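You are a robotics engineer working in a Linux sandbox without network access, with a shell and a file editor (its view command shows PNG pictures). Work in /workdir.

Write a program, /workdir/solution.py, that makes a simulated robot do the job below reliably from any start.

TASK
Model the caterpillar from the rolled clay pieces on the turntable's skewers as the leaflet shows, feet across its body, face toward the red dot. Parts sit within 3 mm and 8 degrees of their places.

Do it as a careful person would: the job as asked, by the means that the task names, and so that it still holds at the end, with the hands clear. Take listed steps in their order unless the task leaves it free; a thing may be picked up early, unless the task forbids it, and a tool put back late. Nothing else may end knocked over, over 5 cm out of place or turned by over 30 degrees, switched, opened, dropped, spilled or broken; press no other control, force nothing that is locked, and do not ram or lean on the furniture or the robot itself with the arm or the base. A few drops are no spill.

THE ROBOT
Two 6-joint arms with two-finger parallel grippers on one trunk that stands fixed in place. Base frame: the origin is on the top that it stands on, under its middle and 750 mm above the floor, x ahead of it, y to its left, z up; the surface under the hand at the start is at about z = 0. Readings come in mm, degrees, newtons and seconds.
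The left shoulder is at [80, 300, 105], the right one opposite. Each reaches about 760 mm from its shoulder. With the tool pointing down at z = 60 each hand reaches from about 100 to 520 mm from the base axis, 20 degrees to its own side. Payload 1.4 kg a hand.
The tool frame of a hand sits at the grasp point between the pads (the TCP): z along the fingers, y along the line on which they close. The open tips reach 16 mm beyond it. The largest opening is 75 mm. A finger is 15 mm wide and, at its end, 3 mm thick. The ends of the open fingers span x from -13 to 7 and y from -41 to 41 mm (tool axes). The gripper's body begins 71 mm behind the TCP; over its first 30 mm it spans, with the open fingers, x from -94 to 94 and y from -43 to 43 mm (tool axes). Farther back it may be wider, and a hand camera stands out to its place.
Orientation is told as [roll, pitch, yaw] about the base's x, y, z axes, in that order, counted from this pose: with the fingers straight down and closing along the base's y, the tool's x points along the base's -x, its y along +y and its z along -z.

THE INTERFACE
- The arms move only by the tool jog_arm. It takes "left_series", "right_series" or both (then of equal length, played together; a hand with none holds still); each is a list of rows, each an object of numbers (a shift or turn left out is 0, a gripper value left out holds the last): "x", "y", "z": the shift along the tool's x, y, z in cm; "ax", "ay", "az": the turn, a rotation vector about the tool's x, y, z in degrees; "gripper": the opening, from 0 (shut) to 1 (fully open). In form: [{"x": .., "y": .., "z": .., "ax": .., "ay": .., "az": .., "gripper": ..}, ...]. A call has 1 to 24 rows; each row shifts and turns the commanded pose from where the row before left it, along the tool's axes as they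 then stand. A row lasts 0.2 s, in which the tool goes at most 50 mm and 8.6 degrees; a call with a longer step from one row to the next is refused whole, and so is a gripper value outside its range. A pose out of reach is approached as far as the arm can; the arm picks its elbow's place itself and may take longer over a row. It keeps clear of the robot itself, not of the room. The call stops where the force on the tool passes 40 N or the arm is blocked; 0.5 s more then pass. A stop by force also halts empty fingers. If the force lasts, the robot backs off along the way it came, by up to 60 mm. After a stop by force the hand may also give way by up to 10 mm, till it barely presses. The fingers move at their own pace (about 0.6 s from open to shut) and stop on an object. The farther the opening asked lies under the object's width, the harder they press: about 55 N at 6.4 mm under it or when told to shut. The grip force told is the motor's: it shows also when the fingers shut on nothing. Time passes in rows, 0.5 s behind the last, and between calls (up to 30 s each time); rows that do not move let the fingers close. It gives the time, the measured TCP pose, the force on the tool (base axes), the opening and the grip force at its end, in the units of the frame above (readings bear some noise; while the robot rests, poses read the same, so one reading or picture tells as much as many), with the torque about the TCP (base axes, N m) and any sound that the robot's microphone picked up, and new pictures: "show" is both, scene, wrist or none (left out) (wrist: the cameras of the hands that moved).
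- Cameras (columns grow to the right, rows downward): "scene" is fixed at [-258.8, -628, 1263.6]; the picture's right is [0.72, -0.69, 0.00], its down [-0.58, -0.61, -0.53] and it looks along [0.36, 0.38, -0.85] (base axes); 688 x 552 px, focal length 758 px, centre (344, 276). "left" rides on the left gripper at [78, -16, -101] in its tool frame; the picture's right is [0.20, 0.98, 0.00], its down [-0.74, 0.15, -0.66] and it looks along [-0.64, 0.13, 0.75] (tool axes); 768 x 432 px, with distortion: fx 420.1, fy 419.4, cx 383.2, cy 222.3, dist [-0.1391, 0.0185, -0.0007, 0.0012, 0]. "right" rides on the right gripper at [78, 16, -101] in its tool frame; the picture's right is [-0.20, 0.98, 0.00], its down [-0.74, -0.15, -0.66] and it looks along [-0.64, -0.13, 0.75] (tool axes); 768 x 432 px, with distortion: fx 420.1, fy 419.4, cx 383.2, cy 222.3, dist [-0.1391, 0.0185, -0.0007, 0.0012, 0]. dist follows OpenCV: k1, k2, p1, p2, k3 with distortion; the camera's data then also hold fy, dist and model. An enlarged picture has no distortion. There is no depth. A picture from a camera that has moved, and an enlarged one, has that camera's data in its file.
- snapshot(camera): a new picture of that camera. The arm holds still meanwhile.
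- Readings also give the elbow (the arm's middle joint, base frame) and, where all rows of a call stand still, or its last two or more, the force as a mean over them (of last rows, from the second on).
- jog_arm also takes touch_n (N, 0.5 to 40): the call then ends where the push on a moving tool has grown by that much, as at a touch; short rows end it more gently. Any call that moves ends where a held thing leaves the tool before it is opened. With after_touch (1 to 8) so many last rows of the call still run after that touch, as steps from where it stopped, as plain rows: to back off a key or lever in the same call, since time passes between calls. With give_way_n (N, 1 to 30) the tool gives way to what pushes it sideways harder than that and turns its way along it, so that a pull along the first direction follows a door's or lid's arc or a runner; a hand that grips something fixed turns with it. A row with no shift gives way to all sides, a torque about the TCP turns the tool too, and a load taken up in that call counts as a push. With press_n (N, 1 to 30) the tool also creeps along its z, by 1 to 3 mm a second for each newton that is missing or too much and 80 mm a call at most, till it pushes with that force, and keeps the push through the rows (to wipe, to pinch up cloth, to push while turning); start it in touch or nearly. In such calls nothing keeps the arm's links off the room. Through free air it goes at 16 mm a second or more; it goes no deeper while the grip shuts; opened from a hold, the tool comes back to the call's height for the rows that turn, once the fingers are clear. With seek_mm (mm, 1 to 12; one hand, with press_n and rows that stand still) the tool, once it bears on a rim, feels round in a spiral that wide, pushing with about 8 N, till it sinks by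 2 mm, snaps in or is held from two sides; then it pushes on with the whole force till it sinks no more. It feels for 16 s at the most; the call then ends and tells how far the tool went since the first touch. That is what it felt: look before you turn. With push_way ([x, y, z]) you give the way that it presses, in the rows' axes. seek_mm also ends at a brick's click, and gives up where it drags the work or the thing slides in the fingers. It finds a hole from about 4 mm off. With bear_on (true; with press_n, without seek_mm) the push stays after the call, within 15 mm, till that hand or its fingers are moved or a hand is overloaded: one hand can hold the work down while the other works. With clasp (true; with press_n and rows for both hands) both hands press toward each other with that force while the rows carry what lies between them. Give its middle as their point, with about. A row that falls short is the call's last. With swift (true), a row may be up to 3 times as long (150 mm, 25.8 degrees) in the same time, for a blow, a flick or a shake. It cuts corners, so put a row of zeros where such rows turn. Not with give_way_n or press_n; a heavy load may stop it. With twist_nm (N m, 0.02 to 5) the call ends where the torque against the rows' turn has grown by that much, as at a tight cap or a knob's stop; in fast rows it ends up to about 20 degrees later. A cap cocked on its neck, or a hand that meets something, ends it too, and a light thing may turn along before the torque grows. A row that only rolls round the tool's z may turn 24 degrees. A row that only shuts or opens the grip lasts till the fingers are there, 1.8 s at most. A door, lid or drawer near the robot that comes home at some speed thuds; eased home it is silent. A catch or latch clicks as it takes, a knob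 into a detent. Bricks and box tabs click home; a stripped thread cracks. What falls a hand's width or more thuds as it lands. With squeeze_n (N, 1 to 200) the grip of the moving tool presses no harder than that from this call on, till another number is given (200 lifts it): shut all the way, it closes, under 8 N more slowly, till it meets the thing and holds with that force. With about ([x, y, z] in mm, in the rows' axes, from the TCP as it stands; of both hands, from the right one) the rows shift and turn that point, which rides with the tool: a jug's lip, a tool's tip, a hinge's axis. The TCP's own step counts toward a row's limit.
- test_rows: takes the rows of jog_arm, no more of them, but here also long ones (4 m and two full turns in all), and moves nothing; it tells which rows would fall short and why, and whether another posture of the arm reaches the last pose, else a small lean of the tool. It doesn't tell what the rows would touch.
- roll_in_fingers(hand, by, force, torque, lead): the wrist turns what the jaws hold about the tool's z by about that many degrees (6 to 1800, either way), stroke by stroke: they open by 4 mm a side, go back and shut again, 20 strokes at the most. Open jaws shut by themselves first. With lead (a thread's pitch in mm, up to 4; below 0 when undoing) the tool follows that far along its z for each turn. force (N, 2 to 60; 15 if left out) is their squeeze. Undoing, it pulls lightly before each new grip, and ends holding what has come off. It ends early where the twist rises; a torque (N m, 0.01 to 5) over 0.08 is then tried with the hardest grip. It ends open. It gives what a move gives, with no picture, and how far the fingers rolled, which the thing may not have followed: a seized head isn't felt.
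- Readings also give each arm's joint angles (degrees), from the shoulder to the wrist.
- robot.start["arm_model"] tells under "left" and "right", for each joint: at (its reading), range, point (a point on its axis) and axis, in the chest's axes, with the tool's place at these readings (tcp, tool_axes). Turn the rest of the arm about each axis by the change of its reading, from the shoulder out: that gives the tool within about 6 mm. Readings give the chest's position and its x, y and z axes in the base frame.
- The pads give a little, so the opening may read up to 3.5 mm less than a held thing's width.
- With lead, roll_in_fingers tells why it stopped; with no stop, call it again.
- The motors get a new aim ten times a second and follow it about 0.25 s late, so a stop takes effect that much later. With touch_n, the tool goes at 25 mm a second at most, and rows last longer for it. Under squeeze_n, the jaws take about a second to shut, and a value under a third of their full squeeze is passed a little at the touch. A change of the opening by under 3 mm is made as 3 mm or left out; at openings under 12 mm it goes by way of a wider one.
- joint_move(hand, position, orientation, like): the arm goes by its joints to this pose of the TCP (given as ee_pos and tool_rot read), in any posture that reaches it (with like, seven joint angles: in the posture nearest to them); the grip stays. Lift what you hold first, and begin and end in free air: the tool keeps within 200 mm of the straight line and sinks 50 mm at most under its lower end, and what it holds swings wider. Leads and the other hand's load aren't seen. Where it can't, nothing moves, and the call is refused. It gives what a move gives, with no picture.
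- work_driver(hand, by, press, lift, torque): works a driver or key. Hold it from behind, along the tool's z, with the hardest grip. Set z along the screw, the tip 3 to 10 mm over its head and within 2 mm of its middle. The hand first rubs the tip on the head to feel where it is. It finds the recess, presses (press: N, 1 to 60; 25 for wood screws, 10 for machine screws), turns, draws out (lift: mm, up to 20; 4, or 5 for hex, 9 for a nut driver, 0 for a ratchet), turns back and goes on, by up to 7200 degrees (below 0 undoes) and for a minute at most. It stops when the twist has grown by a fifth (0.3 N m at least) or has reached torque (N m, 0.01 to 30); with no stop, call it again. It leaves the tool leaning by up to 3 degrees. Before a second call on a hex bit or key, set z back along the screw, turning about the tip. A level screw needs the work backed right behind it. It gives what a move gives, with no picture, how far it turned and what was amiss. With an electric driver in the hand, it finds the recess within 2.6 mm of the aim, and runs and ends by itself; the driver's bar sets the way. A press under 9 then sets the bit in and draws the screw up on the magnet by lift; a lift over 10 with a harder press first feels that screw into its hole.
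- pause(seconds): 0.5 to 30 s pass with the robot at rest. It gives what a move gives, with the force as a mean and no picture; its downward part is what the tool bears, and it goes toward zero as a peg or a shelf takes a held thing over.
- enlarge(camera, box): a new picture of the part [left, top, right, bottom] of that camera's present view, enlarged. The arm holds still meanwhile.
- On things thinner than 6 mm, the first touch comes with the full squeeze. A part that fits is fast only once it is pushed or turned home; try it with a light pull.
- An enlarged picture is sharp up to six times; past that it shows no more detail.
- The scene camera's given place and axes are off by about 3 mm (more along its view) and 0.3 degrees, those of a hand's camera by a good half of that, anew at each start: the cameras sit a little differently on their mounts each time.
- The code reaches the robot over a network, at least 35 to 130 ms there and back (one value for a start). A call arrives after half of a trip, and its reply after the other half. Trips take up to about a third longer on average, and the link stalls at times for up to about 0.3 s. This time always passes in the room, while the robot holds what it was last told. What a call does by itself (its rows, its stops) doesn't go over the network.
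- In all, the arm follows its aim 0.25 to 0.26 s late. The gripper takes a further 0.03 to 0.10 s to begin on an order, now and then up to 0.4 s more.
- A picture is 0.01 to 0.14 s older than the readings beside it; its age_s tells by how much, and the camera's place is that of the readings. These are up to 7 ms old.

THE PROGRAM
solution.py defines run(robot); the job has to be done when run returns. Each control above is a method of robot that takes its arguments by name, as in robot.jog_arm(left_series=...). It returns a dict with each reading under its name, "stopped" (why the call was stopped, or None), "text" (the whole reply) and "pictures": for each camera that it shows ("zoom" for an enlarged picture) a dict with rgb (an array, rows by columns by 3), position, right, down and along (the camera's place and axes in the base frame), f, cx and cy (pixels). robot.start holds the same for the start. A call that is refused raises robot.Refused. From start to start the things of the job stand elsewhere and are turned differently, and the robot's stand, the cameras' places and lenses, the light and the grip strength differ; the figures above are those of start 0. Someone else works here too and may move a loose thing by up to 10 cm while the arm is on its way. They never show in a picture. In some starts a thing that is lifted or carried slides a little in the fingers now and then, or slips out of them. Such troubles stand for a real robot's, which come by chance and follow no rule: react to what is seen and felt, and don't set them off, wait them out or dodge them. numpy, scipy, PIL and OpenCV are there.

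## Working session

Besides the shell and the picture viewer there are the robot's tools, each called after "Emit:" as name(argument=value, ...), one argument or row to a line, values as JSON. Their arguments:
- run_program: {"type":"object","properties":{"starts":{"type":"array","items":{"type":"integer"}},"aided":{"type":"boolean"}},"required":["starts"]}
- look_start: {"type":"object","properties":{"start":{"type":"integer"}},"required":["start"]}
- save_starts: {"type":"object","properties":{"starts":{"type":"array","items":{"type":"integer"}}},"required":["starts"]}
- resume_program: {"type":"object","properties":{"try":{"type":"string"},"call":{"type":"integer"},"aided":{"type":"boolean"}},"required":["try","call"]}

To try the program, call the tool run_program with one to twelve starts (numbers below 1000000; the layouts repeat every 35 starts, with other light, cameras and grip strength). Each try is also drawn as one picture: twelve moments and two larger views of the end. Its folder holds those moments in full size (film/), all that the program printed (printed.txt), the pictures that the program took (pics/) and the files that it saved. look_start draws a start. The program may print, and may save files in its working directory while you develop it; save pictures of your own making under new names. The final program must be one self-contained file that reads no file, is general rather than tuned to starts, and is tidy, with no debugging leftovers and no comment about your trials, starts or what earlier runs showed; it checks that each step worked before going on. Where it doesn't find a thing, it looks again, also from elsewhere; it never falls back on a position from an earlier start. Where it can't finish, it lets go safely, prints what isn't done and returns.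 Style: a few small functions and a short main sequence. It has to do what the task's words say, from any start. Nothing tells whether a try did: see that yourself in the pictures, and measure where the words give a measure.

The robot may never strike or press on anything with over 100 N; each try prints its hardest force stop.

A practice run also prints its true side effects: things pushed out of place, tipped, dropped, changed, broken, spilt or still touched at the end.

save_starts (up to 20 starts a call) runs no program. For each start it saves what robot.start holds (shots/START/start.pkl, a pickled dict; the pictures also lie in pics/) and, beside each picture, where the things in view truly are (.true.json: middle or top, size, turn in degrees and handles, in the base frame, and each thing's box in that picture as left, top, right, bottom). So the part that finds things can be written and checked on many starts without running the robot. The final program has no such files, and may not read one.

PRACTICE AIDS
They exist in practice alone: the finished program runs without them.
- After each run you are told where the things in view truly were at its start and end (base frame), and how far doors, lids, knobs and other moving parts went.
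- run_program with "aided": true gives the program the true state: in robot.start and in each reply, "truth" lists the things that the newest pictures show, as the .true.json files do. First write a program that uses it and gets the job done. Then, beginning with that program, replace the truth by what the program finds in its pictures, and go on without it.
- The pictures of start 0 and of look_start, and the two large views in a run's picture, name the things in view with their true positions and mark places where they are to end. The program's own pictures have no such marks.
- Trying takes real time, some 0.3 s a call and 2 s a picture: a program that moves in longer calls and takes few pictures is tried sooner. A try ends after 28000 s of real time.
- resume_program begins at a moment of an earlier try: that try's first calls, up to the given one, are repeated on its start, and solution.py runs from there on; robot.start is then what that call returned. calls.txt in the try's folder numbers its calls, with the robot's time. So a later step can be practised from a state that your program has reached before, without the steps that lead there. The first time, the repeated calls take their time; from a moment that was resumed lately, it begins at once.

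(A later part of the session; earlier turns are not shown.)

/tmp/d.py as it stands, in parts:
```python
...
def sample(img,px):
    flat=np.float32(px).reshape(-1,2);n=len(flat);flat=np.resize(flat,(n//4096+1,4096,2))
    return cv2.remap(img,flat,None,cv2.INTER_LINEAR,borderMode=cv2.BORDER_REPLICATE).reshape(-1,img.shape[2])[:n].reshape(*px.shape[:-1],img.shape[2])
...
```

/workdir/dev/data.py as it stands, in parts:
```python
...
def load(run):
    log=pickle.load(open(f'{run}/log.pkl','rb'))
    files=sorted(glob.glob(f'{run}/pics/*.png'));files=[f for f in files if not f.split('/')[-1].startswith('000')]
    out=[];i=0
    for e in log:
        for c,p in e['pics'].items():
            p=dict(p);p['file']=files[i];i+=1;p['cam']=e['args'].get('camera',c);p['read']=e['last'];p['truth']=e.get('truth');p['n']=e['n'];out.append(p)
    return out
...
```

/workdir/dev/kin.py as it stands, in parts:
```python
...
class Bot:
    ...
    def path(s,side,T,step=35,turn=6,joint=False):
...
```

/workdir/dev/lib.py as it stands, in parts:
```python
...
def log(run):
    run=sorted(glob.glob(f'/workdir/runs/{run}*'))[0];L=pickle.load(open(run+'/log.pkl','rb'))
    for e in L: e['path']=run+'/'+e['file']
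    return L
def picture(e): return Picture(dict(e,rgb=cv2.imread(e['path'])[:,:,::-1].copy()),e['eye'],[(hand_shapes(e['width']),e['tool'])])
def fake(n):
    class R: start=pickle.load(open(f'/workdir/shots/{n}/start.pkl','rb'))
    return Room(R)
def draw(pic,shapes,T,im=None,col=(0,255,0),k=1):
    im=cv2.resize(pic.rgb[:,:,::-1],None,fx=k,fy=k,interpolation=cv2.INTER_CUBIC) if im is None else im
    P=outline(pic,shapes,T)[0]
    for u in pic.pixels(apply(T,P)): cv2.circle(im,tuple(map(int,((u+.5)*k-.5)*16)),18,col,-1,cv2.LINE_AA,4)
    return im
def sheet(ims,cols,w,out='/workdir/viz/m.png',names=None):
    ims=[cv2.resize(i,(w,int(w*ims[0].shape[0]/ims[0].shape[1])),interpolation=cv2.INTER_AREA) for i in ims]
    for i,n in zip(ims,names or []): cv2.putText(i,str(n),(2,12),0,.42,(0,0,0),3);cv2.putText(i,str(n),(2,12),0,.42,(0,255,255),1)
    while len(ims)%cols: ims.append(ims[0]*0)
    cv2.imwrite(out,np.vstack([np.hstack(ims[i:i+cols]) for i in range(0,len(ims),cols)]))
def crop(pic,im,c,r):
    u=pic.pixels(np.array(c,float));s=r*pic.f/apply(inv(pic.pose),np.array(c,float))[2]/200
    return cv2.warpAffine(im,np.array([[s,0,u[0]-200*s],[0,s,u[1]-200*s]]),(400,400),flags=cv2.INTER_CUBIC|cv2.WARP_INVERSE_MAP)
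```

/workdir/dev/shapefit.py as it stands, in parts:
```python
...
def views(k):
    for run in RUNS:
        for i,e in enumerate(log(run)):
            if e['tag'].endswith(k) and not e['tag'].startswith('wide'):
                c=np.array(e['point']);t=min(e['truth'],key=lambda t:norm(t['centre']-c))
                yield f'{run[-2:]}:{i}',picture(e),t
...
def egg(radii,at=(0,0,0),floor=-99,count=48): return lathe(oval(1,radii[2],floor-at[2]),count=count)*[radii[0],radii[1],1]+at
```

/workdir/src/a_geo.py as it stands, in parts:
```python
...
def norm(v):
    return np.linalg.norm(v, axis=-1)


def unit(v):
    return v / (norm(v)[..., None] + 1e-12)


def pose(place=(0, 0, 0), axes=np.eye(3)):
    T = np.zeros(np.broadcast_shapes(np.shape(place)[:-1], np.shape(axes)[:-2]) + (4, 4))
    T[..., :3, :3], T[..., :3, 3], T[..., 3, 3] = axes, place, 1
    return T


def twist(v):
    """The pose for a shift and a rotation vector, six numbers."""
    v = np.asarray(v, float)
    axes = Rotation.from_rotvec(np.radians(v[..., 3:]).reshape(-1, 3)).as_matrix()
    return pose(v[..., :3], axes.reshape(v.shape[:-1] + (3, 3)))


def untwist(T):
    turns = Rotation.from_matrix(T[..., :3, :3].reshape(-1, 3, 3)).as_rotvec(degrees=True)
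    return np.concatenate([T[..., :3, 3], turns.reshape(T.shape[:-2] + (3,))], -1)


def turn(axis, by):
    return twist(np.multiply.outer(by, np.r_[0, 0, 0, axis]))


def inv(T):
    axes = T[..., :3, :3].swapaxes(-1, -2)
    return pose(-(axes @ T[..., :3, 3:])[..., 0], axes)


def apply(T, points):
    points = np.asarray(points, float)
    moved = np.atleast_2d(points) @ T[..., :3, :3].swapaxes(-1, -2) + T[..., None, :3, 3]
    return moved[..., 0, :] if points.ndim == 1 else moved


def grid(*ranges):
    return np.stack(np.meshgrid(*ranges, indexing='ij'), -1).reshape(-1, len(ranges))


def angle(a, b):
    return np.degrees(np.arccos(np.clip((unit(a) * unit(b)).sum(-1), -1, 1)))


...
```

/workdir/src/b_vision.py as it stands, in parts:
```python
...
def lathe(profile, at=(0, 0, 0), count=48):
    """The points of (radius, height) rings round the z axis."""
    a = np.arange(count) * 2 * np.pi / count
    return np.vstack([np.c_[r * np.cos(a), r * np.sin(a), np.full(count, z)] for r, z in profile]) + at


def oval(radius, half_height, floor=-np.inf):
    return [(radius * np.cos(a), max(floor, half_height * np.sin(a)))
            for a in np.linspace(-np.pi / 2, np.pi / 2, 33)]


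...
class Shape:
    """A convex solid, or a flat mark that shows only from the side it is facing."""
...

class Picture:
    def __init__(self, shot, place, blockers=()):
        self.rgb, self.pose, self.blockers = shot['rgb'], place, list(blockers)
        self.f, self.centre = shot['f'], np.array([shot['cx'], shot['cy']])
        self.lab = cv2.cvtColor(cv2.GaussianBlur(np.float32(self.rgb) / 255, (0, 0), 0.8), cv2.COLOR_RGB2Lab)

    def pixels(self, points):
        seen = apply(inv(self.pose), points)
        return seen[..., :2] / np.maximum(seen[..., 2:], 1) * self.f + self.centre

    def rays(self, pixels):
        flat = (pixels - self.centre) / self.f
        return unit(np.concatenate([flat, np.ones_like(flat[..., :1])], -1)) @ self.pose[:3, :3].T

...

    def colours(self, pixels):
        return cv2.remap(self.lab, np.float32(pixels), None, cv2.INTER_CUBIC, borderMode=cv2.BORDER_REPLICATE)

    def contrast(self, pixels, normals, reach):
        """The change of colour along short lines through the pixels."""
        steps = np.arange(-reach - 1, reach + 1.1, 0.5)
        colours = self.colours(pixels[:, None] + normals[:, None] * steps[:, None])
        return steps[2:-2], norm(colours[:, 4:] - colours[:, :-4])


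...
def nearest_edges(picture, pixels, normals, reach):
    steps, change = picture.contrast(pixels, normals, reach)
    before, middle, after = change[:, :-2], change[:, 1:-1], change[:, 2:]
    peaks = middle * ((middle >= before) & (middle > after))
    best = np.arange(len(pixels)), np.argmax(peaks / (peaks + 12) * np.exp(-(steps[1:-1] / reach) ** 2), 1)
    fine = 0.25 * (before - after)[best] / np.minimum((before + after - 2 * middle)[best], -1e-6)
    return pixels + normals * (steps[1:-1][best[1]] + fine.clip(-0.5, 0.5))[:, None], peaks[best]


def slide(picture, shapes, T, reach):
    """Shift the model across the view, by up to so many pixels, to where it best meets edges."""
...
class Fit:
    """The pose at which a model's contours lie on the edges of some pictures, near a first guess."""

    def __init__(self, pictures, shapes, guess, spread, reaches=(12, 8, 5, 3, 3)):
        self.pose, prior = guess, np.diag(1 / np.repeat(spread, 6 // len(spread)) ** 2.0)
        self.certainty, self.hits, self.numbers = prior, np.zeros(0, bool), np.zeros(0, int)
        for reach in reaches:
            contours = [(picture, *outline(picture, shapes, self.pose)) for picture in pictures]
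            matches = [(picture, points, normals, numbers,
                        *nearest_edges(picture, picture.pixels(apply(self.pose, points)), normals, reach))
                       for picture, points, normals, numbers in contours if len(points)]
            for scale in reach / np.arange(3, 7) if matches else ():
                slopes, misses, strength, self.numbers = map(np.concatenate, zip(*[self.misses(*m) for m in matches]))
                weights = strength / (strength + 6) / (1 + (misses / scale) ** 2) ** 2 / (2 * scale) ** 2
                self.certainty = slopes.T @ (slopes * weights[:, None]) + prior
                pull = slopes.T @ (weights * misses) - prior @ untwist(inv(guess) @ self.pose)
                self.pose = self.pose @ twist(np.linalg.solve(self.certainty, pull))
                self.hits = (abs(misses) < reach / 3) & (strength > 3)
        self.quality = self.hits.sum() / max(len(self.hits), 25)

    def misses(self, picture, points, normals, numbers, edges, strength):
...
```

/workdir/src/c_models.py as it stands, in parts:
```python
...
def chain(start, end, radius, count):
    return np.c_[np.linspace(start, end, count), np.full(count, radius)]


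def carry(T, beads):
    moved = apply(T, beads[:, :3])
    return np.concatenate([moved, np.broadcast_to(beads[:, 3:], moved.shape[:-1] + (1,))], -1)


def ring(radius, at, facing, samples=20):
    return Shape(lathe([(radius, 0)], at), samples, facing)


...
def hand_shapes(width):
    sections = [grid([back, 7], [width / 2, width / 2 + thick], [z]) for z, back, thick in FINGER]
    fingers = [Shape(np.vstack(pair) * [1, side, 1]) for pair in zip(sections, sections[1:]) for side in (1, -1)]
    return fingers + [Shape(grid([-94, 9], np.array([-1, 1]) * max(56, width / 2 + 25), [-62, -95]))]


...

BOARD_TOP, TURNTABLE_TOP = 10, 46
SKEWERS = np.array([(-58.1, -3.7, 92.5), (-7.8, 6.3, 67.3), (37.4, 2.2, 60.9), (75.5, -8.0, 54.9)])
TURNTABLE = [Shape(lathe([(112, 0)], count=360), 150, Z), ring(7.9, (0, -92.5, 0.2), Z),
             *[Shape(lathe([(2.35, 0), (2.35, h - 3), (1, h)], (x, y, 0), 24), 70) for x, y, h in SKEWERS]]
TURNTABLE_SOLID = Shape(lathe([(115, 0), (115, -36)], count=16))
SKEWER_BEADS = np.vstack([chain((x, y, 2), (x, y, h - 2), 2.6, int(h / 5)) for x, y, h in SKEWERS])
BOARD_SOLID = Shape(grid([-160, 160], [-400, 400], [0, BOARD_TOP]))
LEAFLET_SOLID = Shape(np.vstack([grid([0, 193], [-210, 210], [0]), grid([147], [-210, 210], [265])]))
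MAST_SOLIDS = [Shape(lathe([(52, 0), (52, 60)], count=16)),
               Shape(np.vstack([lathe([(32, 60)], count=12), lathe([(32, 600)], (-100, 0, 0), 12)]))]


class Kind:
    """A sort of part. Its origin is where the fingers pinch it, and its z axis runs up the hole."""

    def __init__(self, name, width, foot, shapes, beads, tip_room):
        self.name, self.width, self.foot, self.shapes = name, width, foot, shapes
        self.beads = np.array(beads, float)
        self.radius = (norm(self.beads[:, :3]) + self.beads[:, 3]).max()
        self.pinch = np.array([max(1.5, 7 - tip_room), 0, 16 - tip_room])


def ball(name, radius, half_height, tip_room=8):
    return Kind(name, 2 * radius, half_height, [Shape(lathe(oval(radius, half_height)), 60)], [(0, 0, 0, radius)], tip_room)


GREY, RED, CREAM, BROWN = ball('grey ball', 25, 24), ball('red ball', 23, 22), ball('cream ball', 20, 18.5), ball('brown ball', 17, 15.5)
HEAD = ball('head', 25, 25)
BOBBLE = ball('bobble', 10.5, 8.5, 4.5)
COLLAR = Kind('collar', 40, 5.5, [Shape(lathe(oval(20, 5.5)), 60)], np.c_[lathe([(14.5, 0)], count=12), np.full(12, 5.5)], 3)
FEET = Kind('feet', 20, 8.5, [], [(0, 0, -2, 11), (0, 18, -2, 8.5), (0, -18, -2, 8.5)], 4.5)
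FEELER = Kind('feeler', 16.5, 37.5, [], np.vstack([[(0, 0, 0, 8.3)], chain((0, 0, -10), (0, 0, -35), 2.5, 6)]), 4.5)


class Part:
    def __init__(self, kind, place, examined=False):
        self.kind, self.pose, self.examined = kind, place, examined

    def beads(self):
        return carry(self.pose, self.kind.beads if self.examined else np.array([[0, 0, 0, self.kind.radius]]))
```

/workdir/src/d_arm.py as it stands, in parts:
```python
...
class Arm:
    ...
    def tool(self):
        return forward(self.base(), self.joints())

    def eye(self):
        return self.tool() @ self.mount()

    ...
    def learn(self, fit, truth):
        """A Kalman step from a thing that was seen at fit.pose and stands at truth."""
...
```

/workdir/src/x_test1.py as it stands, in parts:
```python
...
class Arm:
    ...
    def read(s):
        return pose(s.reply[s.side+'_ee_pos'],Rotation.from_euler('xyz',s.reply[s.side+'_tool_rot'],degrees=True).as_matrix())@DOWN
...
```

```bash
cd /workdir; cat >> dev/lib.py <<'E'
RUNS=('012','013_start3','013_start9','013_start14','013_start39')
def truths(L): return pickle.load(open(os.path.dirname(L[0]['path'])+'/truth.pkl','rb'))
def furniture(L):
    T=truths(L);t=[t for t in T if 'turntable' in t['name']][0];TT=pose([*t['centre'][:2],46])@turn(Z,t['yaw'])
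    b=[t for t in T if 'board' in t['name']];B=pose([*b[0]['centre'][:2],0])@turn(Z,b[0]['yaw']+90) if b else pose([t['centre'][0]-20,t['centre'][1],0])
    return TT,B,B@pose([168,-20,0])
def replay(L,TT,shapes,verbose=False):
    """redo the calibration from the 'cal' pictures and set every entry's eye and tool"""
    room=fake(0);sig=[]
    for arm in room.arms:
        mine=[e for e in L if e['side']==arm.side];arm.given_mount=mine[0]['given_mount']
        for e in mine:
            if e['tag']!='cal': continue
            arm.reading=lambda:e['reading'];pic=picture(e);seen=inv(pic.pose)@TT;pic.pose=arm.eye();pic.blockers=[(hand_shapes(75),arm.tool())]
            fit=max((Fit([pic],shapes,g,[20,6]) for g in (slide(pic,shapes,pic.pose@seen,45),pic.pose@seen)),key=lambda f:f.quality)
            if fit.quality>.65: sig.append(arm.learn(fit,TT))
        for e in mine: arm.reading=lambda:e['reading'];e['eye'],e['tool']=arm.eye(),arm.tool()
        if verbose: print(arm.errors)
    return sig
E
cat > /tmp/f5.py <<'E'
exec(open('/workdir/dev/shapefit.py').read())
SP={'grey':(25,23.1),'red':(23,21.1),'cream':(20,17.2),'brown':(17,14.4),'bobble':(10.5,7.8),'head':(26,24)}
LL={r:log(r) for r in RUNS};SEEN={}
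for r,L in LL.items():
  for i,e in enumerate(L):
    k=e['tag'].split('_')[-1]
    if k in SP and not e['tag'].startswith('wide'):
        R,F=SP[k];S=[Shape(egg((R,R,R),floor=-F),80)];t=min(e['truth'],key=lambda t:norm(t['centre']-np.array(e['point'])));pic=picture(e)
        if t['tilt']: continue
        c=np.array([*t['centre'][:2],t['foot_top_z'][0]+F]);f=Fit([pic],S,slide(pic,S,pose(c),40),[8,.1]);SEEN[r,i]=(apply(inv(pic.pose),f.pose[:3,3]),c)
for s,dz in ((1,0),(.993,0),(.989,0),(.993,-.8)):
    shapes=[Shape(x.points*s+[0,0,dz*(i==0)],x.samples,x.facing) for i,x in enumerate(TURNTABLE)];D=[];sig=[]
    for r in RUNS:
        L=log(r);sig+=replay(L,furniture(L)[0],shapes,s==.993 and dz==0)
        D+=[(apply(L[i]['eye'],p)-c)*[1,1 if L[i]['side']=='left' else -1,1] for (q,i),(p,c) in SEEN.items() if q==r]
    print(s,dz,'bias',np.mean(D,0),'sd',np.std(D,0),'sig',np.sqrt(np.mean(np.square(sig))).round(2),len(sig))
E
time python3 /tmp/f5.py
```

```text
1 0 bias [-1.01  0.85  2.08] sd [1.5  1.01 0.94] sig 2.57 78
[-1.61  4.95 -0.14  0.46 -1.39  0.39  0.52  0.03 -1.47 -2.91 -0.23  0.02  0.08  0.08  0.42  0.   -0.08  0.06  1.33 -0.04  0.05  0.05]
[-8.9   3.83 -1.09 -0.07 -0.63  0.12  0.57 -0.09 -1.28 -1.71  0.49 -0.   -0.08  0.09 -0.16  0.   -0.78 -2.71 -0.69  0.01 -0.1  -0.07]
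[ 4.63  0.81  0.09 -0.04 -0.46  0.03  0.53 -0.14  0.59 -0.42  0.59 -0.    0.07  0.29  0.5   0.    0.93  0.98  2.09 -0.14 -0.15 -0.17]
[ 2.12  0.07 -0.86  0.04 -0.01 -0.37 -0.21  0.15  0.54  0.85  0.75  0.01  0.    0.11 -0.15  0.   -0.03  0.71  1.31 -0.23 -0.01 -0.01]
[14.36 -5.13 -1.1   0.07 -0.24 -0.14  0.04  0.31  3.82  2.66  2.02 -0.    0.02 -0.06 -0.43  0.    0.68  0.86  3.14 -0.14 -0.02 -0.06]
[ 6.08  3.47 -0.95  0.09 -0.67  0.21  0.42  0.29  2.1  -2.45 -0.41 -0.   -0.05  0.37  0.3   0.   -0.74  0.65 -2.92  0.05  0.11  0.13]
[-0.52  0.8   1.61  0.21 -0.43  0.58  0.44  0.41 -0.62 -2.14 -2.06  0.01 -0.    0.25  0.75  0.    0.54 -0.18 -1.5  -0.14  0.02  0.03]
[-3.43 -1.39 -0.48 -0.05 -0.9  -0.85  0.6   0.11 -0.69  1.97 -0.59  0.01 -0.01 -0.05 -0.04  0.   -1.47 -0.17 -1.11 -0.16 -0.14 -0.07]
[-5.38  0.93  1.    0.38 -1.04 -0.33  0.56  0.23 -1.56  0.9   2.42  0.02  0.01  0.23 -0.04  0.    0.31  1.76  1.01 -0.3   0.12  0.07]
[-5.05 -2.02 -0.34 -0.14 -0.25 -0.46  0.17 -0.06 -0.85  0.87 -1.45  0.01 -0.02  0.26  0.12  0.    1.03  0.26 -0.64 -0.11  0.09  0.06]
0.993 0 bias [-1.15  0.85  0.23] sd [1.63 1.25 0.97] sig 2.53 77
0.989 0 bias [-1.    0.8  -0.75] sd [1.69 1.47 1.13] sig 2.43 77
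0.993 -0.8 bias [-1.1   1.   -0.03] sd [1.73 1.28 1.01] sig 2.35 77
real	0m45.765s
user	1m14.432s
sys	0m1.301s
```

```bash
cd /workdir
python3 - <<'E'
s=open('src/c_models.py').read()
a=s.index('BOARD_TOP, TURNTABLE_TOP')
s=s[:a]+'''BOARD_TOP, TURNTABLE_TOP = 10, 46
SKEWERS = np.array([(-57.7, -3.7, 92), (-7.7, 6.3, 66.9), (37.1, 2.2, 60.6), (75, -7.9, 54.6)])
TURNTABLE = [Shape(lathe([(111.2, -0.4)], count=360), 150, Z), ring(7.9, (0, -91.9, 0.2), Z),
             *[Shape(lathe([(2.35, 0), (2.35, h - 3), (1, h)], (x, y, 0), 24), 70) for x, y, h in SKEWERS]]
TURNTABLE_SOLID = Shape(lathe([(115, 0), (115, -36)], count=16))
SKEWER_BEADS = np.vstack([chain((x, y, 2), (x, y, h - 2), 2.6, int(h / 5)) for x, y, h in SKEWERS])
BOARD_SOLID = Shape(grid([-160, 160], [-400, 400], [0, BOARD_TOP]))
LEAFLET_SOLID = Shape(np.vstack([grid([0, 193], [-210, 210], [0]), grid([147], [-210, 210], [265])]))
MAST_SOLIDS = [Shape(lathe([(52, 0), (52, 60)], count=16)),
               Shape(np.vstack([lathe([(32, 60)], count=12), lathe([(32, 600)], (-100, 0, 0), 12)]))]


class Kind:
    """A sort of part. Its origin is where the fingers pinch it, and its z axis runs up the hole."""

    def __init__(self, name, tint, foot, shapes, beads, tip_room, period=15):
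        self.name, self.tint, self.foot, self.shapes, self.period = name, np.array(tint), foot, shapes, period
        self.beads = np.array(beads, float)
        self.radius = (norm(self.beads[:, :3]) + self.beads[:, 3]).max()
        self.pinch = np.array([max(1.5, 7 - tip_room), 0, 16 - tip_room])
        marks = [(shape.points.mean(0), shape) for shape in shapes if shape.facing is not None]
        self.circles = np.array([[*bead, 0, 0, 0] for bead in self.beads]
                                + [[*at, norm(shape.points - at).max(), *shape.facing] for at, shape in marks])

    def difference(self, A, B):
        """The angle between two attitudes, but for spins that make no odds."""
        spin = angle(A[..., :3, 1], B[..., :3, 1]) + self.period / 2
        return np.maximum(angle(A[..., :3, 2], B[..., :3, 2]), abs(spin % self.period - self.period / 2))


def funnel(height):
    way = np.sign(height)
    return [ring(5.05, (0, 0, height), way * Z, 30), ring(3, (0, 0, height - 2 * way), way * Z)]


def top_hole(radius, x=0):
    rim = lathe([(3, 0)], (x, 0, 0))
    rim[:, 2] = np.sqrt(radius ** 2 - norm(rim) ** 2)
    return Shape(rim, 20, unit(rim.mean(0)))


def eyeball(azimuth):
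    T = turn(Z, azimuth) @ turn(X, 70.5)
    return Shape(apply(T, lathe(oval(4.45, 2.6, 0), (0, 0, 25.1), 24)), 24, unit(T[:3, 2] + Z / 7))


def ball(name, tint, radius, foot, marks, tip_room=8, period=15):
    shapes = [Shape(lathe(oval(radius, radius, -foot)), 60), *funnel(-foot), *marks]
    return Kind(name, tint, foot, shapes, [(0, 0, 0, radius)], tip_room, period)


GREY = ball('grey ball', (0.09, 0.13), 25, 23.1, [top_hole(25)])
RED = ball('red ball', (0.55, 0.29), 23, 21.1, [top_hole(23)])
CREAM = ball('cream ball', (0.03, 0.13), 20, 17.2, [top_hole(20)])
BROWN = ball('brown ball', (0.33, 0.24), 17, 14.4, [top_hole(17)])
BOBBLE = ball('bobble', (0.23, 0.88), 10.5, 7.8, [], 4.5)
HEAD = ball('head', (-0.11, 0.53), 26, 24, [top_hole(26, 12.5), top_hole(26, -12.5), eyeball(25), eyeball(-25)], 8, 360)
COLLAR = Kind('collar', (-0.5, -0.18), 5.5,
              [Shape(lathe([(14.5 + r, z) for r, z in oval(5.5, 5.5)]), 60), *funnel(5.5), *funnel(-5.5)],
              np.c_[lathe([(14.5, 0)], count=12), np.full(12, 5.5)], 3)
FEET = Kind('feet', (0.02, -0.03), 6.5,
            [Shape(lathe([(9.4, 6.5), (9.8, 6.1), (9.8, -6.1), (9.4, -6.5)]), 40), ring(9.6, (0, 0, 6.5), Z),
             ring(3, (0, 0, 6.5), Z), ring(9.6, (0, 0, -6.5), -Z), *funnel(-6.5),
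             *[Shape(lathe(oval(9.3, 7.5, -5.35), (0, y, -1.15))) for y in (17.4, -17.4)]],
            [(0, 0, 0, 10), (0, 17.4, -1, 9), (0, -17.4, -1, 9)], 4.5, 180)
FEELER = Kind('feeler', (0.76, 0.19), 37.9,
              [Shape(lathe(oval(8.4, 8.4))), Shape(lathe([(2.45, -7), (2.45, -34.9), (1, -37.9)]), 80)],
              np.vstack([[(0, 0, 0, 8.4)], chain((0, 0, -13), (0, 0, -35.3), 2.45, 6)]), 4.5)


class Part:
    def __init__(self, kind, place, examined=False):
        self.kind, self.pose, self.examined = kind, place, examined

    def beads(self):
        return carry(self.pose, self.kind.beads if self.examined else np.array([[0, 0, 0, self.kind.radius]]))
'''
open('src/c_models.py','w').write(s)
s=open('src/b_vision.py').read()
s=s.replace('''    def colours(self, pixels):
        return cv2.remap(self.lab, np.float32(pixels), None, cv2.INTER_CUBIC, borderMode=cv2.BORDER_REPLICATE)
''','''    def scale(self, point):
        return self.f / norm(point - self.pose[:3, 3])

''').replace('''colours = self.colours(pixels[:, None] + normals[:, None] * steps[:, None])''','''colours = sample(self.lab, pixels[:, None] + normals[:, None] * steps[:, None], cv2.INTER_CUBIC)''').replace('''class Picture:''','''def sample(image, pixels, how=cv2.INTER_LINEAR):
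    count = pixels.size // 2
    rows = np.resize(np.float32(pixels), (count // 512 + 1, 512, 2))
    values = cv2.remap(image, rows, None, how, borderMode=cv2.BORDER_REPLICATE)
    return values.reshape(-1, *image.shape[2:])[:count].reshape(pixels.shape[:-1] + image.shape[2:])


class Picture:''').replace('\n\n\n    def contrast','\n\n    def contrast')
s=s.replace('''    def __init__(self, pictures, shapes, guess, spread, reaches=(12, 8, 5, 3, 3)):
        self.pose, prior = guess,''','''    def __init__(self, pictures, shapes, guess, spread, reaches=(12, 8, 5, 3, 3), start=None):
        self.pose, prior = guess if start is None else start,''').replace('''                self.hits = (abs(misses) < reach / 3) & (strength > 3)
''','''                self.hits = (abs(misses) < reach / 3) & (strength > 3)
                self.dbg = misses, strength
''')
open('src/b_vision.py','w').write(s)
E
cat > src/f_find.py <<'E'


# ---------------------------------------------------------------- recognising parts

DICE = np.random.default_rng(0)
SPOKES = lathe([(1, 0)], count=12)[:, :2]


def rim_contrasts(picture, colours, centres, radii, facings, band):
    """How much the colour changes across the rims of circles, from 0 to 1, at twelve spokes each."""
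    u = unit(np.cross(facings, [1e-3, 2e-3, 1]))
    middles = picture.pixels(centres)
    spokes = SPOKES @ np.stack([picture.pixels(centres + way) - middles for way in (u, np.cross(facings, u))], -2)
    inner, outer = (sample(colours, middles[..., None, :] + spokes * r[..., None, None]) for r in (radii - band, radii + band))
    change = norm(inner - outer)
    return change / (change + 8)


def likely_poses(picture, kind, guess, spread):
    """A few distinct poses at which the part's circles meet edges, found by breeding random ones."""
    colours = cv2.GaussianBlur(picture.lab, (0, 0), 0.4 * picture.scale(guess[:3, 3]))
    spread, is_mark = np.repeat(spread, 3), kind.circles[:, 4:].any(1)
    poses = guess @ twist(DICE.normal(0, spread, (3000, 6)))
    for _ in range(7):
        centres = apply(poses, kind.circles[:, :3])
        sights = unit(picture.pose[:3, 3] - centres)
        facings = np.where(is_mark[:, None], kind.circles[:, 4:] @ poses[:, :3, :3].swapaxes(1, 2), sights)
        found = rim_contrasts(picture, colours, centres, kind.circles[:, 3], facings, 1.2).mean(-1)
        shown = (((facings * sights).sum(-1) - 0.15) * 4).clip(0, 1)
        scores = ((found - 0.3) * shown).sum(1) - 0.01 * norm(untwist(inv(guess) @ poses) / spread) ** 2
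        parents = []
        while len(parents) < 15 and len(poses):
            parents.append(poses[scores.argmax()])
            other = (kind.difference(poses, parents[-1]) > 20) | (norm(poses[:, :3, 3] - parents[-1][:3, 3]) > 6)
            poses, scores = poses[other], scores[other]
        sizes = np.repeat(np.exp(DICE.uniform(np.log([0.3, 1.5]), np.log(spread[2:4]), (len(parents), 80, 2))), 3, -1)
        steps = DICE.normal(0, sizes)
        steps[:, 0] = 0
        poses = (np.array(parents)[:, None] @ twist(steps)).reshape(-1, 4, 4)
    return parents
E
cat > /tmp/r1.py <<'E'
exec(open('/workdir/dev/shapefit.py').read())
KINDS=dict(feet=FEET,grey=GREY,red=RED,cream=CREAM,brown=BROWN,bobble=BOBBLE,collar=COLLAR,head=HEAD,feeler=FEELER)
ims=[];names=[]
for k in sys.argv[1:]:
    kind=KINDS[k];t0=time.time();n=0
    for name,pic,t in views(k):
        c=np.array(t['centre'],float)
        if k=='feeler':
            tint=np.log(np.float32(pic.rgb)+3);m=(tint[...,0]-tint[...,1]>.6)&(tint[...,1]-tint[...,2]<.4);u=np.median(np.argwhere(m)[:,::-1],0);c=pic.pose[:3,3]+pic.rays(u)*norm(c-pic.pose[:3,3])
        P=likely_poses(pic,kind,pose(c+DICE.normal(0,1.5,3)),[4,100]);n+=1
        im=draw(pic,kind.shapes,P[1],col=(0,0,255));ims.append(crop(pic,draw(pic,kind.shapes,P[0],im),c,kind.radius+5));names.append(f"{name} t{t['tilt']} {angle(P[0][:3,2],Z):.0f}")
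    print(k,(time.time()-t0)/n)
sheet(ims,9,210,names=names)
E
python3 /tmp/r1.py feet feeler head
```

```text
feet 0.16537628173828126
feeler 0.13904107318204992
head 0.1657763057284885
```

View /workdir/viz/m.png

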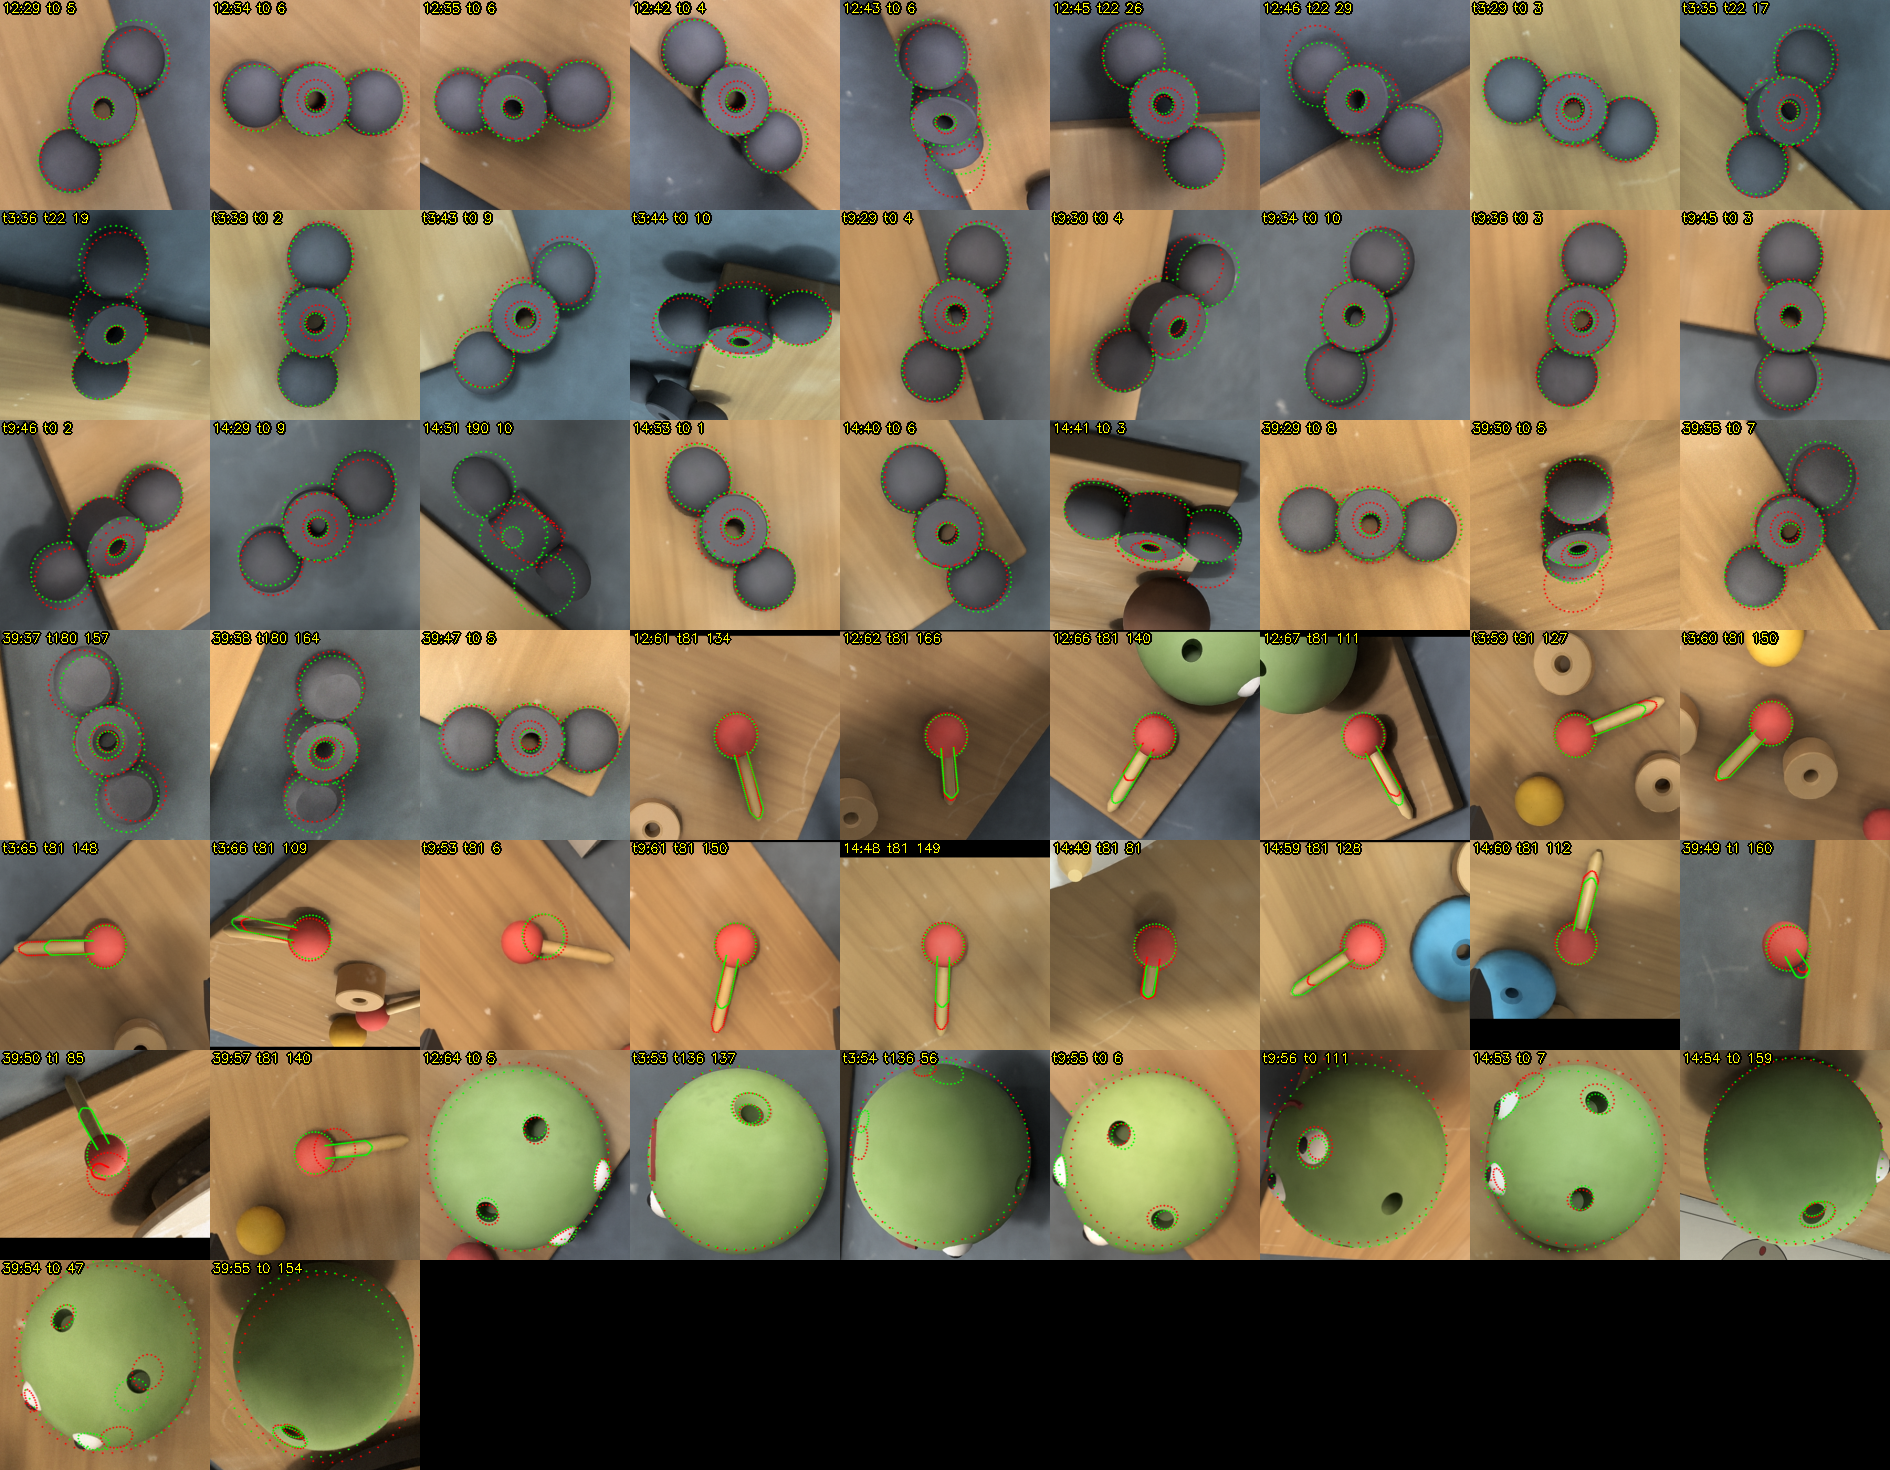

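```bash
cd /workdir; cat > src/f_find.py <<'E'


# ---------------------------------------------------------------- recognising parts

DICE = np.random.default_rng(0)
SPOKES = np.float32(lathe([(1, 0)], count=12)[:, :2])


def rims(picture, centres, facings):
    """The pixels of some circles' middles, and their twelve spokes in pixels per mm."""
    u, middles = unit(np.cross(facings, [1e-3, 2e-3, 1])), picture.pixels(centres)
    axes = np.stack([picture.pixels(centres + way) - middles for way in (u, np.cross(facings, u))], -2)
    return np.float32(middles[..., None, :]), SPOKES @ np.float32(axes)


def rim_contrast(colours, middles, spokes, radii, band):
    change = norm(sample(colours, middles + spokes * (radii - band)) - sample(colours, middles + spokes * (radii + band)))
    return change / (change + 8)


def circle_scores(picture, colours, kind, poses):
    circles, count = kind.circles, len(kind.beads)
    centres, radii = apply(poses, circles[:, :3]), circles[:, 3]
    sights = unit(picture.pose[:3, 3] - centres)
    facings = np.concatenate([sights[:, :count], circles[count:, 4:] @ poses[:, :3, :3].swapaxes(1, 2)], 1)
    found = rim_contrast(colours, *rims(picture, centres, facings), np.float32(radii[:, None, None]), 1.2).mean(-1)
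    shown = (((facings * sights).sum(-1) - 0.15) * 4).clip(0, 1)
    shown[:, 1:count] = norm(np.cross(np.diff(centres[:, :count], axis=1), sights[:, 1:count])) / norm(np.diff(circles[:count, :3], axis=0))
    return (found - 0.25) * shown @ np.sqrt(radii)


def likely_poses(picture, kind, guess, spread):
    """A few distinct poses at which the part's circles meet edges, found by breeding random ones."""
    colours = cv2.GaussianBlur(picture.lab, (0, 0), 0.4 * picture.scale(guess[:3, 3]))
    spread = np.repeat(spread, 3)
    poses = guess @ twist(DICE.normal(0, spread, (2000, 6)))
    for generation in range(8):
        scores = circle_scores(picture, colours, kind, poses) - 0.02 * norm(untwist(inv(guess) @ poses) / spread) ** 2
        parents = []
        while len(parents) < 20 and len(poses):
            parents.append(poses[scores.argmax()])
            other = kind.difference(poses, parents[-1]) > 20
            poses, scores = poses[other], scores[other]
        sizes = np.exp(DICE.uniform(np.log([0.15, 1.5]), np.log([3, 25]), (len(parents), 60, 2)))
        steps = DICE.normal(0, np.repeat(sizes, 3, -1))
        steps[:, 0] = 0
        poses = (np.array(parents)[:, None] @ twist(steps)).reshape(-1, 4, 4)
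        if generation in (1, 2):
            fresh = guess @ twist(DICE.normal(0, spread, (30 * spread[3], 6)))
            poses = np.vstack([poses, pose(parents[0][:3, 3], fresh[:, :3, :3])])
    return parents
E
python3 /tmp/r1.py feeler head collar brown grey
```

```text
feeler 0.21471325088949764
head 0.22767437828911674
collar 0.3334388256072998
brown 0.15833560625712076
grey 0.15776336193084717
```

View /workdir/viz/m.png

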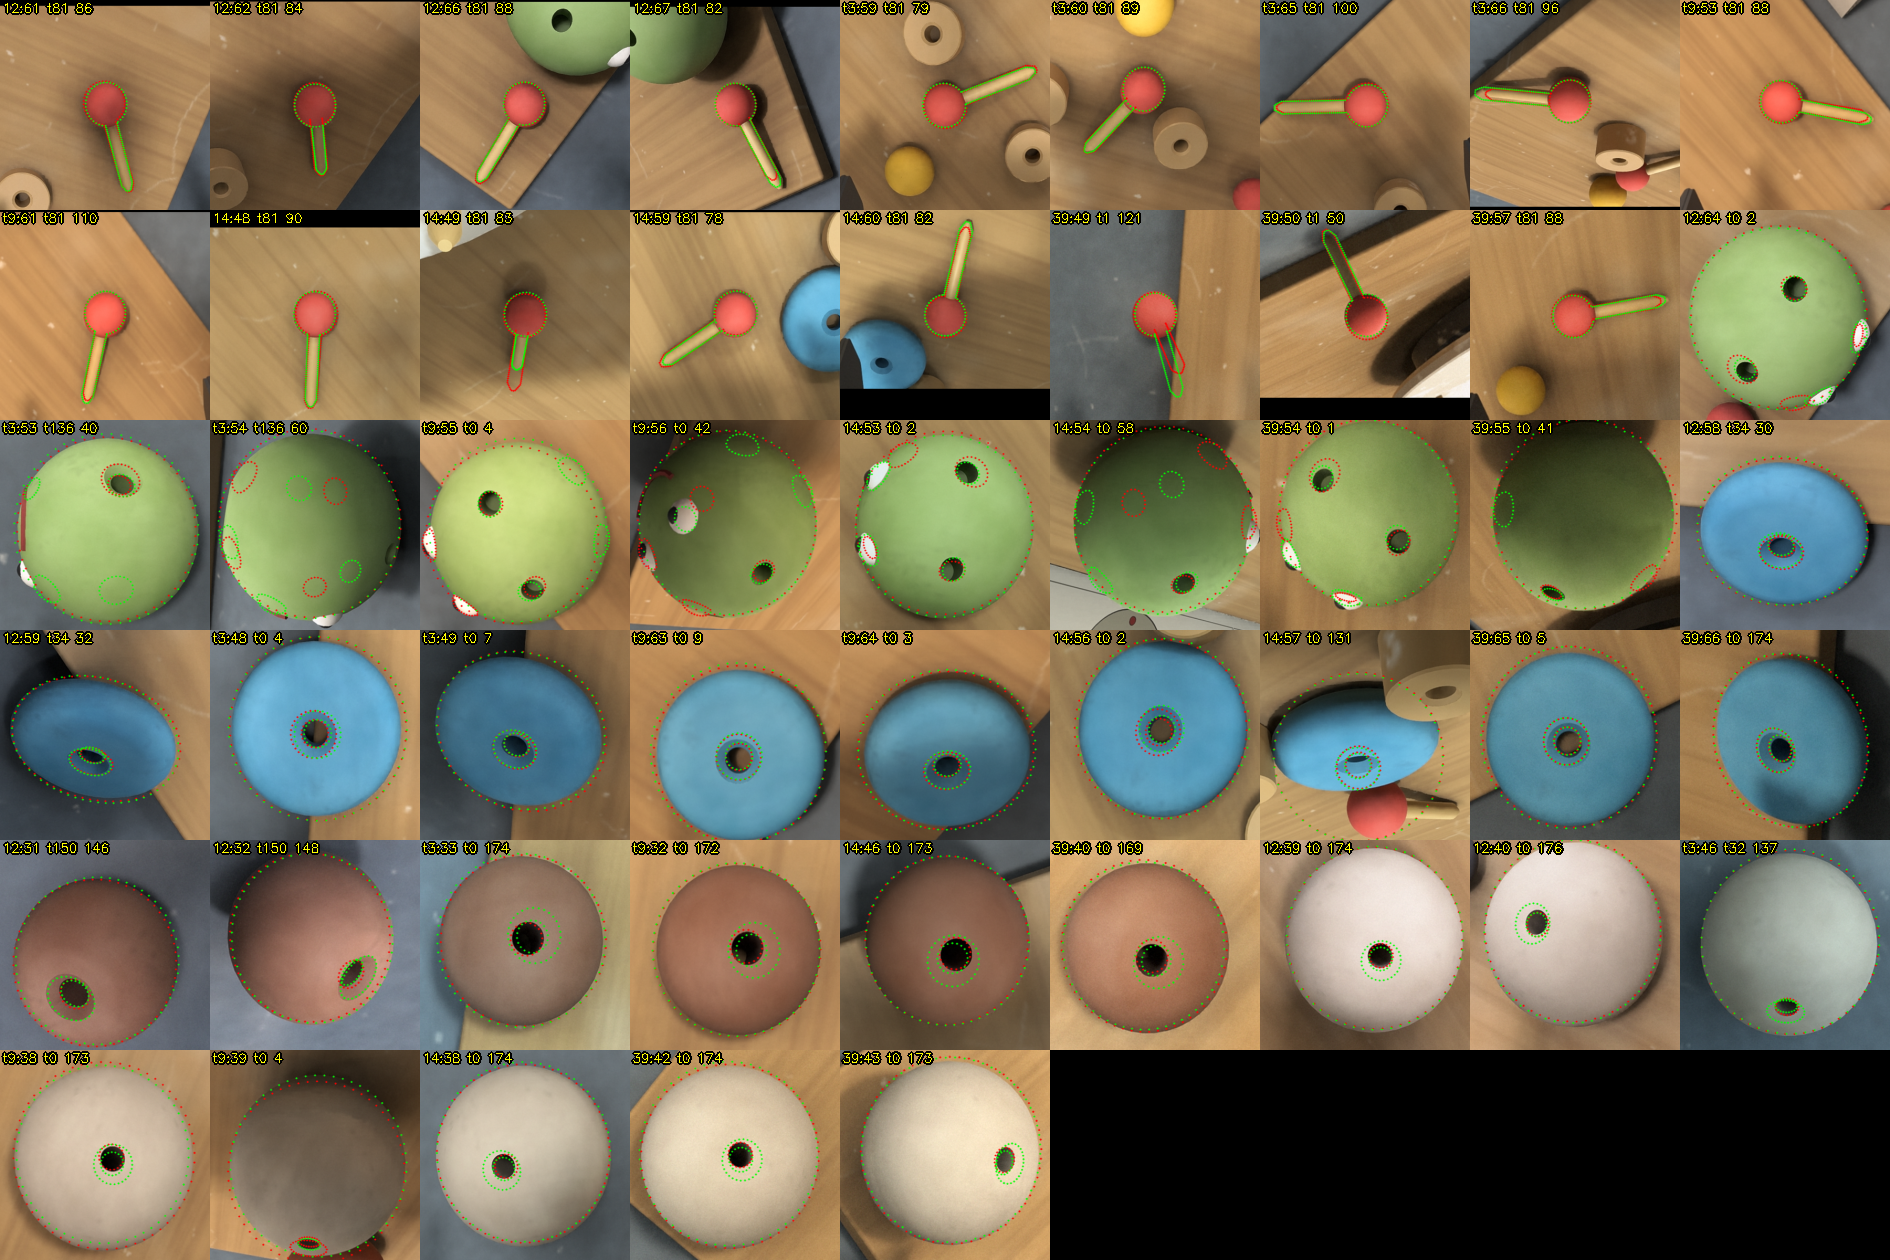

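```bash
cd /workdir; python3 - <<'E'
s=open('src/f_find.py').read()
s=s.replace("np.float32(radii[:, None, None]), 1.2).mean(-1)\n","np.float32(radii[:, None, None]), 1.2)\n    found[:, count:] = np.minimum(found, np.roll(found, 6, -1))[:, count:]\n").replace("(found - 0.25) * shown","(found.mean(-1) - 0.25) * shown")
s+='''

def recognise(picture, kind, guess, spread):
    """The best fit of a part that lies within the spread (three shifts and an angle) of the guess."""
    reaches = np.rint(picture.scale(guess[:3, 3]) * np.array([2.5, 1.6, 1, 0.8, 0.8])).clip(min=3)
    near = spread[-1] < 30
    fits = [Fit([picture], kind.shapes, guess if near else T, [*spread[:3], *[min(spread[-1], 20)] * 3], reaches, T)
            for T in likely_poses(picture, kind, guess, spread)[:3 if near else 7]]
    return max(fits, key=lambda fit: fit.score - 2 * (kind.difference(fit.pose, guess) / spread[-1]) ** 2)
'''
s=s.replace("spread = np.repeat(spread, 3)\n","spread = np.r_[spread, spread[-1], spread[-1]]\n").replace("30 * spread[3]","int(40 * spread[3])")
open('src/f_find.py','w').write(s)
s=open('src/b_vision.py').read()
s=s.replace('''    return pixels + normals * (steps[1:-1][best[1]] + fine.clip(-0.5, 0.5))[:, None], peaks[best]
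''','''    return pixels + normals * (steps[1:-1][best[1]] + fine.clip(-0.5, 0.5))[:, None], peaks[best] / picture.grain
''').replace('''cv2.COLOR_RGB2Lab)
''','''cv2.COLOR_RGB2Lab)
        self.grain = 0.25 + np.median(norm(self.lab[2::4, ::4] - self.lab[:-2:4, ::4]))
''').replace("strength / (strength + 6)","strength / (strength + 5)").replace("(strength > 3)","(strength > 2.2)").replace('''        self.quality =''','''        self.score = self.hits.sum() - 0.45 * len(self.hits)
        self.quality =''')
open('src/b_vision.py','w').write(s)
E
cat > /tmp/r1.py <<'E'
exec(open('/workdir/dev/shapefit.py').read())
KINDS=dict(feet=FEET,grey=GREY,red=RED,cream=CREAM,brown=BROWN,bobble=BOBBLE,collar=COLLAR,head=HEAD,feeler=FEELER)
ims=[];names=[]
for k in sys.argv[1:]:
    kind=KINDS[k];t0=time.time();n=0;errs=[]
    for name,pic,t in views(k):
        c=np.array(t['centre'],float)
        if k=='feeler':
            tint=np.log(np.float32(pic.rgb)+3);m=(tint[...,0]-tint[...,1]>.6)&(tint[...,1]-tint[...,2]<.4);u=np.median(np.argwhere(m)[:,::-1],0);c=pic.pose[:3,3]+pic.rays(u)*norm(c-pic.pose[:3,3])
        f=recognise(pic,kind,pose(c+DICE.normal(0,1.5,3)),[4,4,8,100]);n+=1
        tilt=angle(f.pose[:3,2],Z);sd=np.sqrt(np.diag(np.linalg.inv(f.certainty)))[3:5 if kind.period==15 else 6].max()
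        bad=abs(tilt-t['tilt'])>8 and not(k=='collar' and tilt>170) or (kind.period>15 and not t['tilt'] and kind.difference(f.pose,turn(Z,t['yaw']))>8)
        errs.append(f"{'BAD' if bad else ''}{tilt-t['tilt']:.0f}/{sd:.0f}/{f.quality:.1f}")
        if bad or sd>5 and k!='bobble':
            ims.append(crop(pic,draw(pic,kind.shapes,f.pose),c,kind.radius+5));names.append(f"{name} t{t['tilt']} {tilt:.0f} sd{sd:.0f} q{f.quality:.2f} g{pic.grain:.1f}")
    print(k,round((time.time()-t0)/n,2),*errs)
sheet(ims,7,260,names=names)
E
python3 /tmp/r1.py feet feeler head collar brown grey red cream bobble
```

```text
feet 0.43 1/1/0.9 1/1/1.0 2/1/0.9 0/1/0.9 1/1/0.8 -3/1/0.8 -2/1/0.8 1/1/1.0 -1/1/0.8 -0/1/0.8 1/1/1.0 1/1/0.9 1/1/1.0 1/1/0.9 1/1/0.9 1/1/0.9 1/1/1.0 1/1/1.0 0/1/0.9 1/1/0.9 BAD-43/2/0.3 1/1/1.0 1/1/0.9 1/1/1.0 1/1/1.0 BAD58/2/0.4 1/1/0.9 BAD-170/1/0.7 BAD-171/1/0.7 1/1/0.9
feeler 0.31 BAD-13/1/0.9 BAD82/1/0.7 BAD12/4/0.8 BAD9/2/1.0 -0/3/1.0 -0/0/1.0 BAD25/6/0.8 -6/1/0.4 BAD-11/2/0.9 -2/1/1.0 BAD-14/1/0.9 BAD-8/1/0.4 BAD24/8/0.7 BAD-24/2/1.0 BAD25/1/0.2 7/2/0.7 BAD-9/2/0.9
head 0.36 0/0/0.9 -1/3/1.0 BAD-82/1/0.8 0/0/0.9 BAD57/0/0.7 0/0/0.9 BAD11/3/1.0 0/0/0.9 BAD6/3/1.0
collar 0.5 0/1/1.0 -1/0/0.9 1/1/1.0 1/1/0.9 1/1/1.0 4/1/0.5 0/1/1.0 BAD127/1/0.5 1/1/1.0 0/1/0.9
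brown 0.25 -1/0/1.0 -1/0/0.9 0/0/1.0 0/0/1.0 0/0/1.0 0/0/1.0
grey 0.24 0/0/1.0 1/0/1.0 -1/0/1.0 0/0/1.0 2/0/0.9 0/0/1.0 0/0/1.0 1/0/1.0
red 0.25 0/0/1.0 0/0/1.0 2/1/1.0 0/0/1.0 1/0/1.0 2/1/0.9 1/0/1.0
cream 0.24 -1/0/1.0 0/0/1.0 0/0/1.0 0/0/1.0 3/1/0.9 0/0/1.0 3/1/0.9
bobble 0.26 BAD129/2/0.7 BAD102/2/0.7 BAD14/9/1.0 BAD97/2/0.6 BAD12/9/1.0 BAD155/2/0.6 BAD119/2/0.6 BAD92/2/0.6 BAD113/2/0.6 BAD121/2/0.5 BAD126/2/0.7 1/7/1.0 BAD109/2/0.6 5/10/1.0 BAD93/2/0.7 BAD10/15/1.0 7/9/1.0 BAD121/2/0.5 BAD121/2/0.6 BAD73/1/0.7 5/7/1.0 -0/1/1.0 -0/1/0.9 BAD13/12/1.0 3/7/0.9
```

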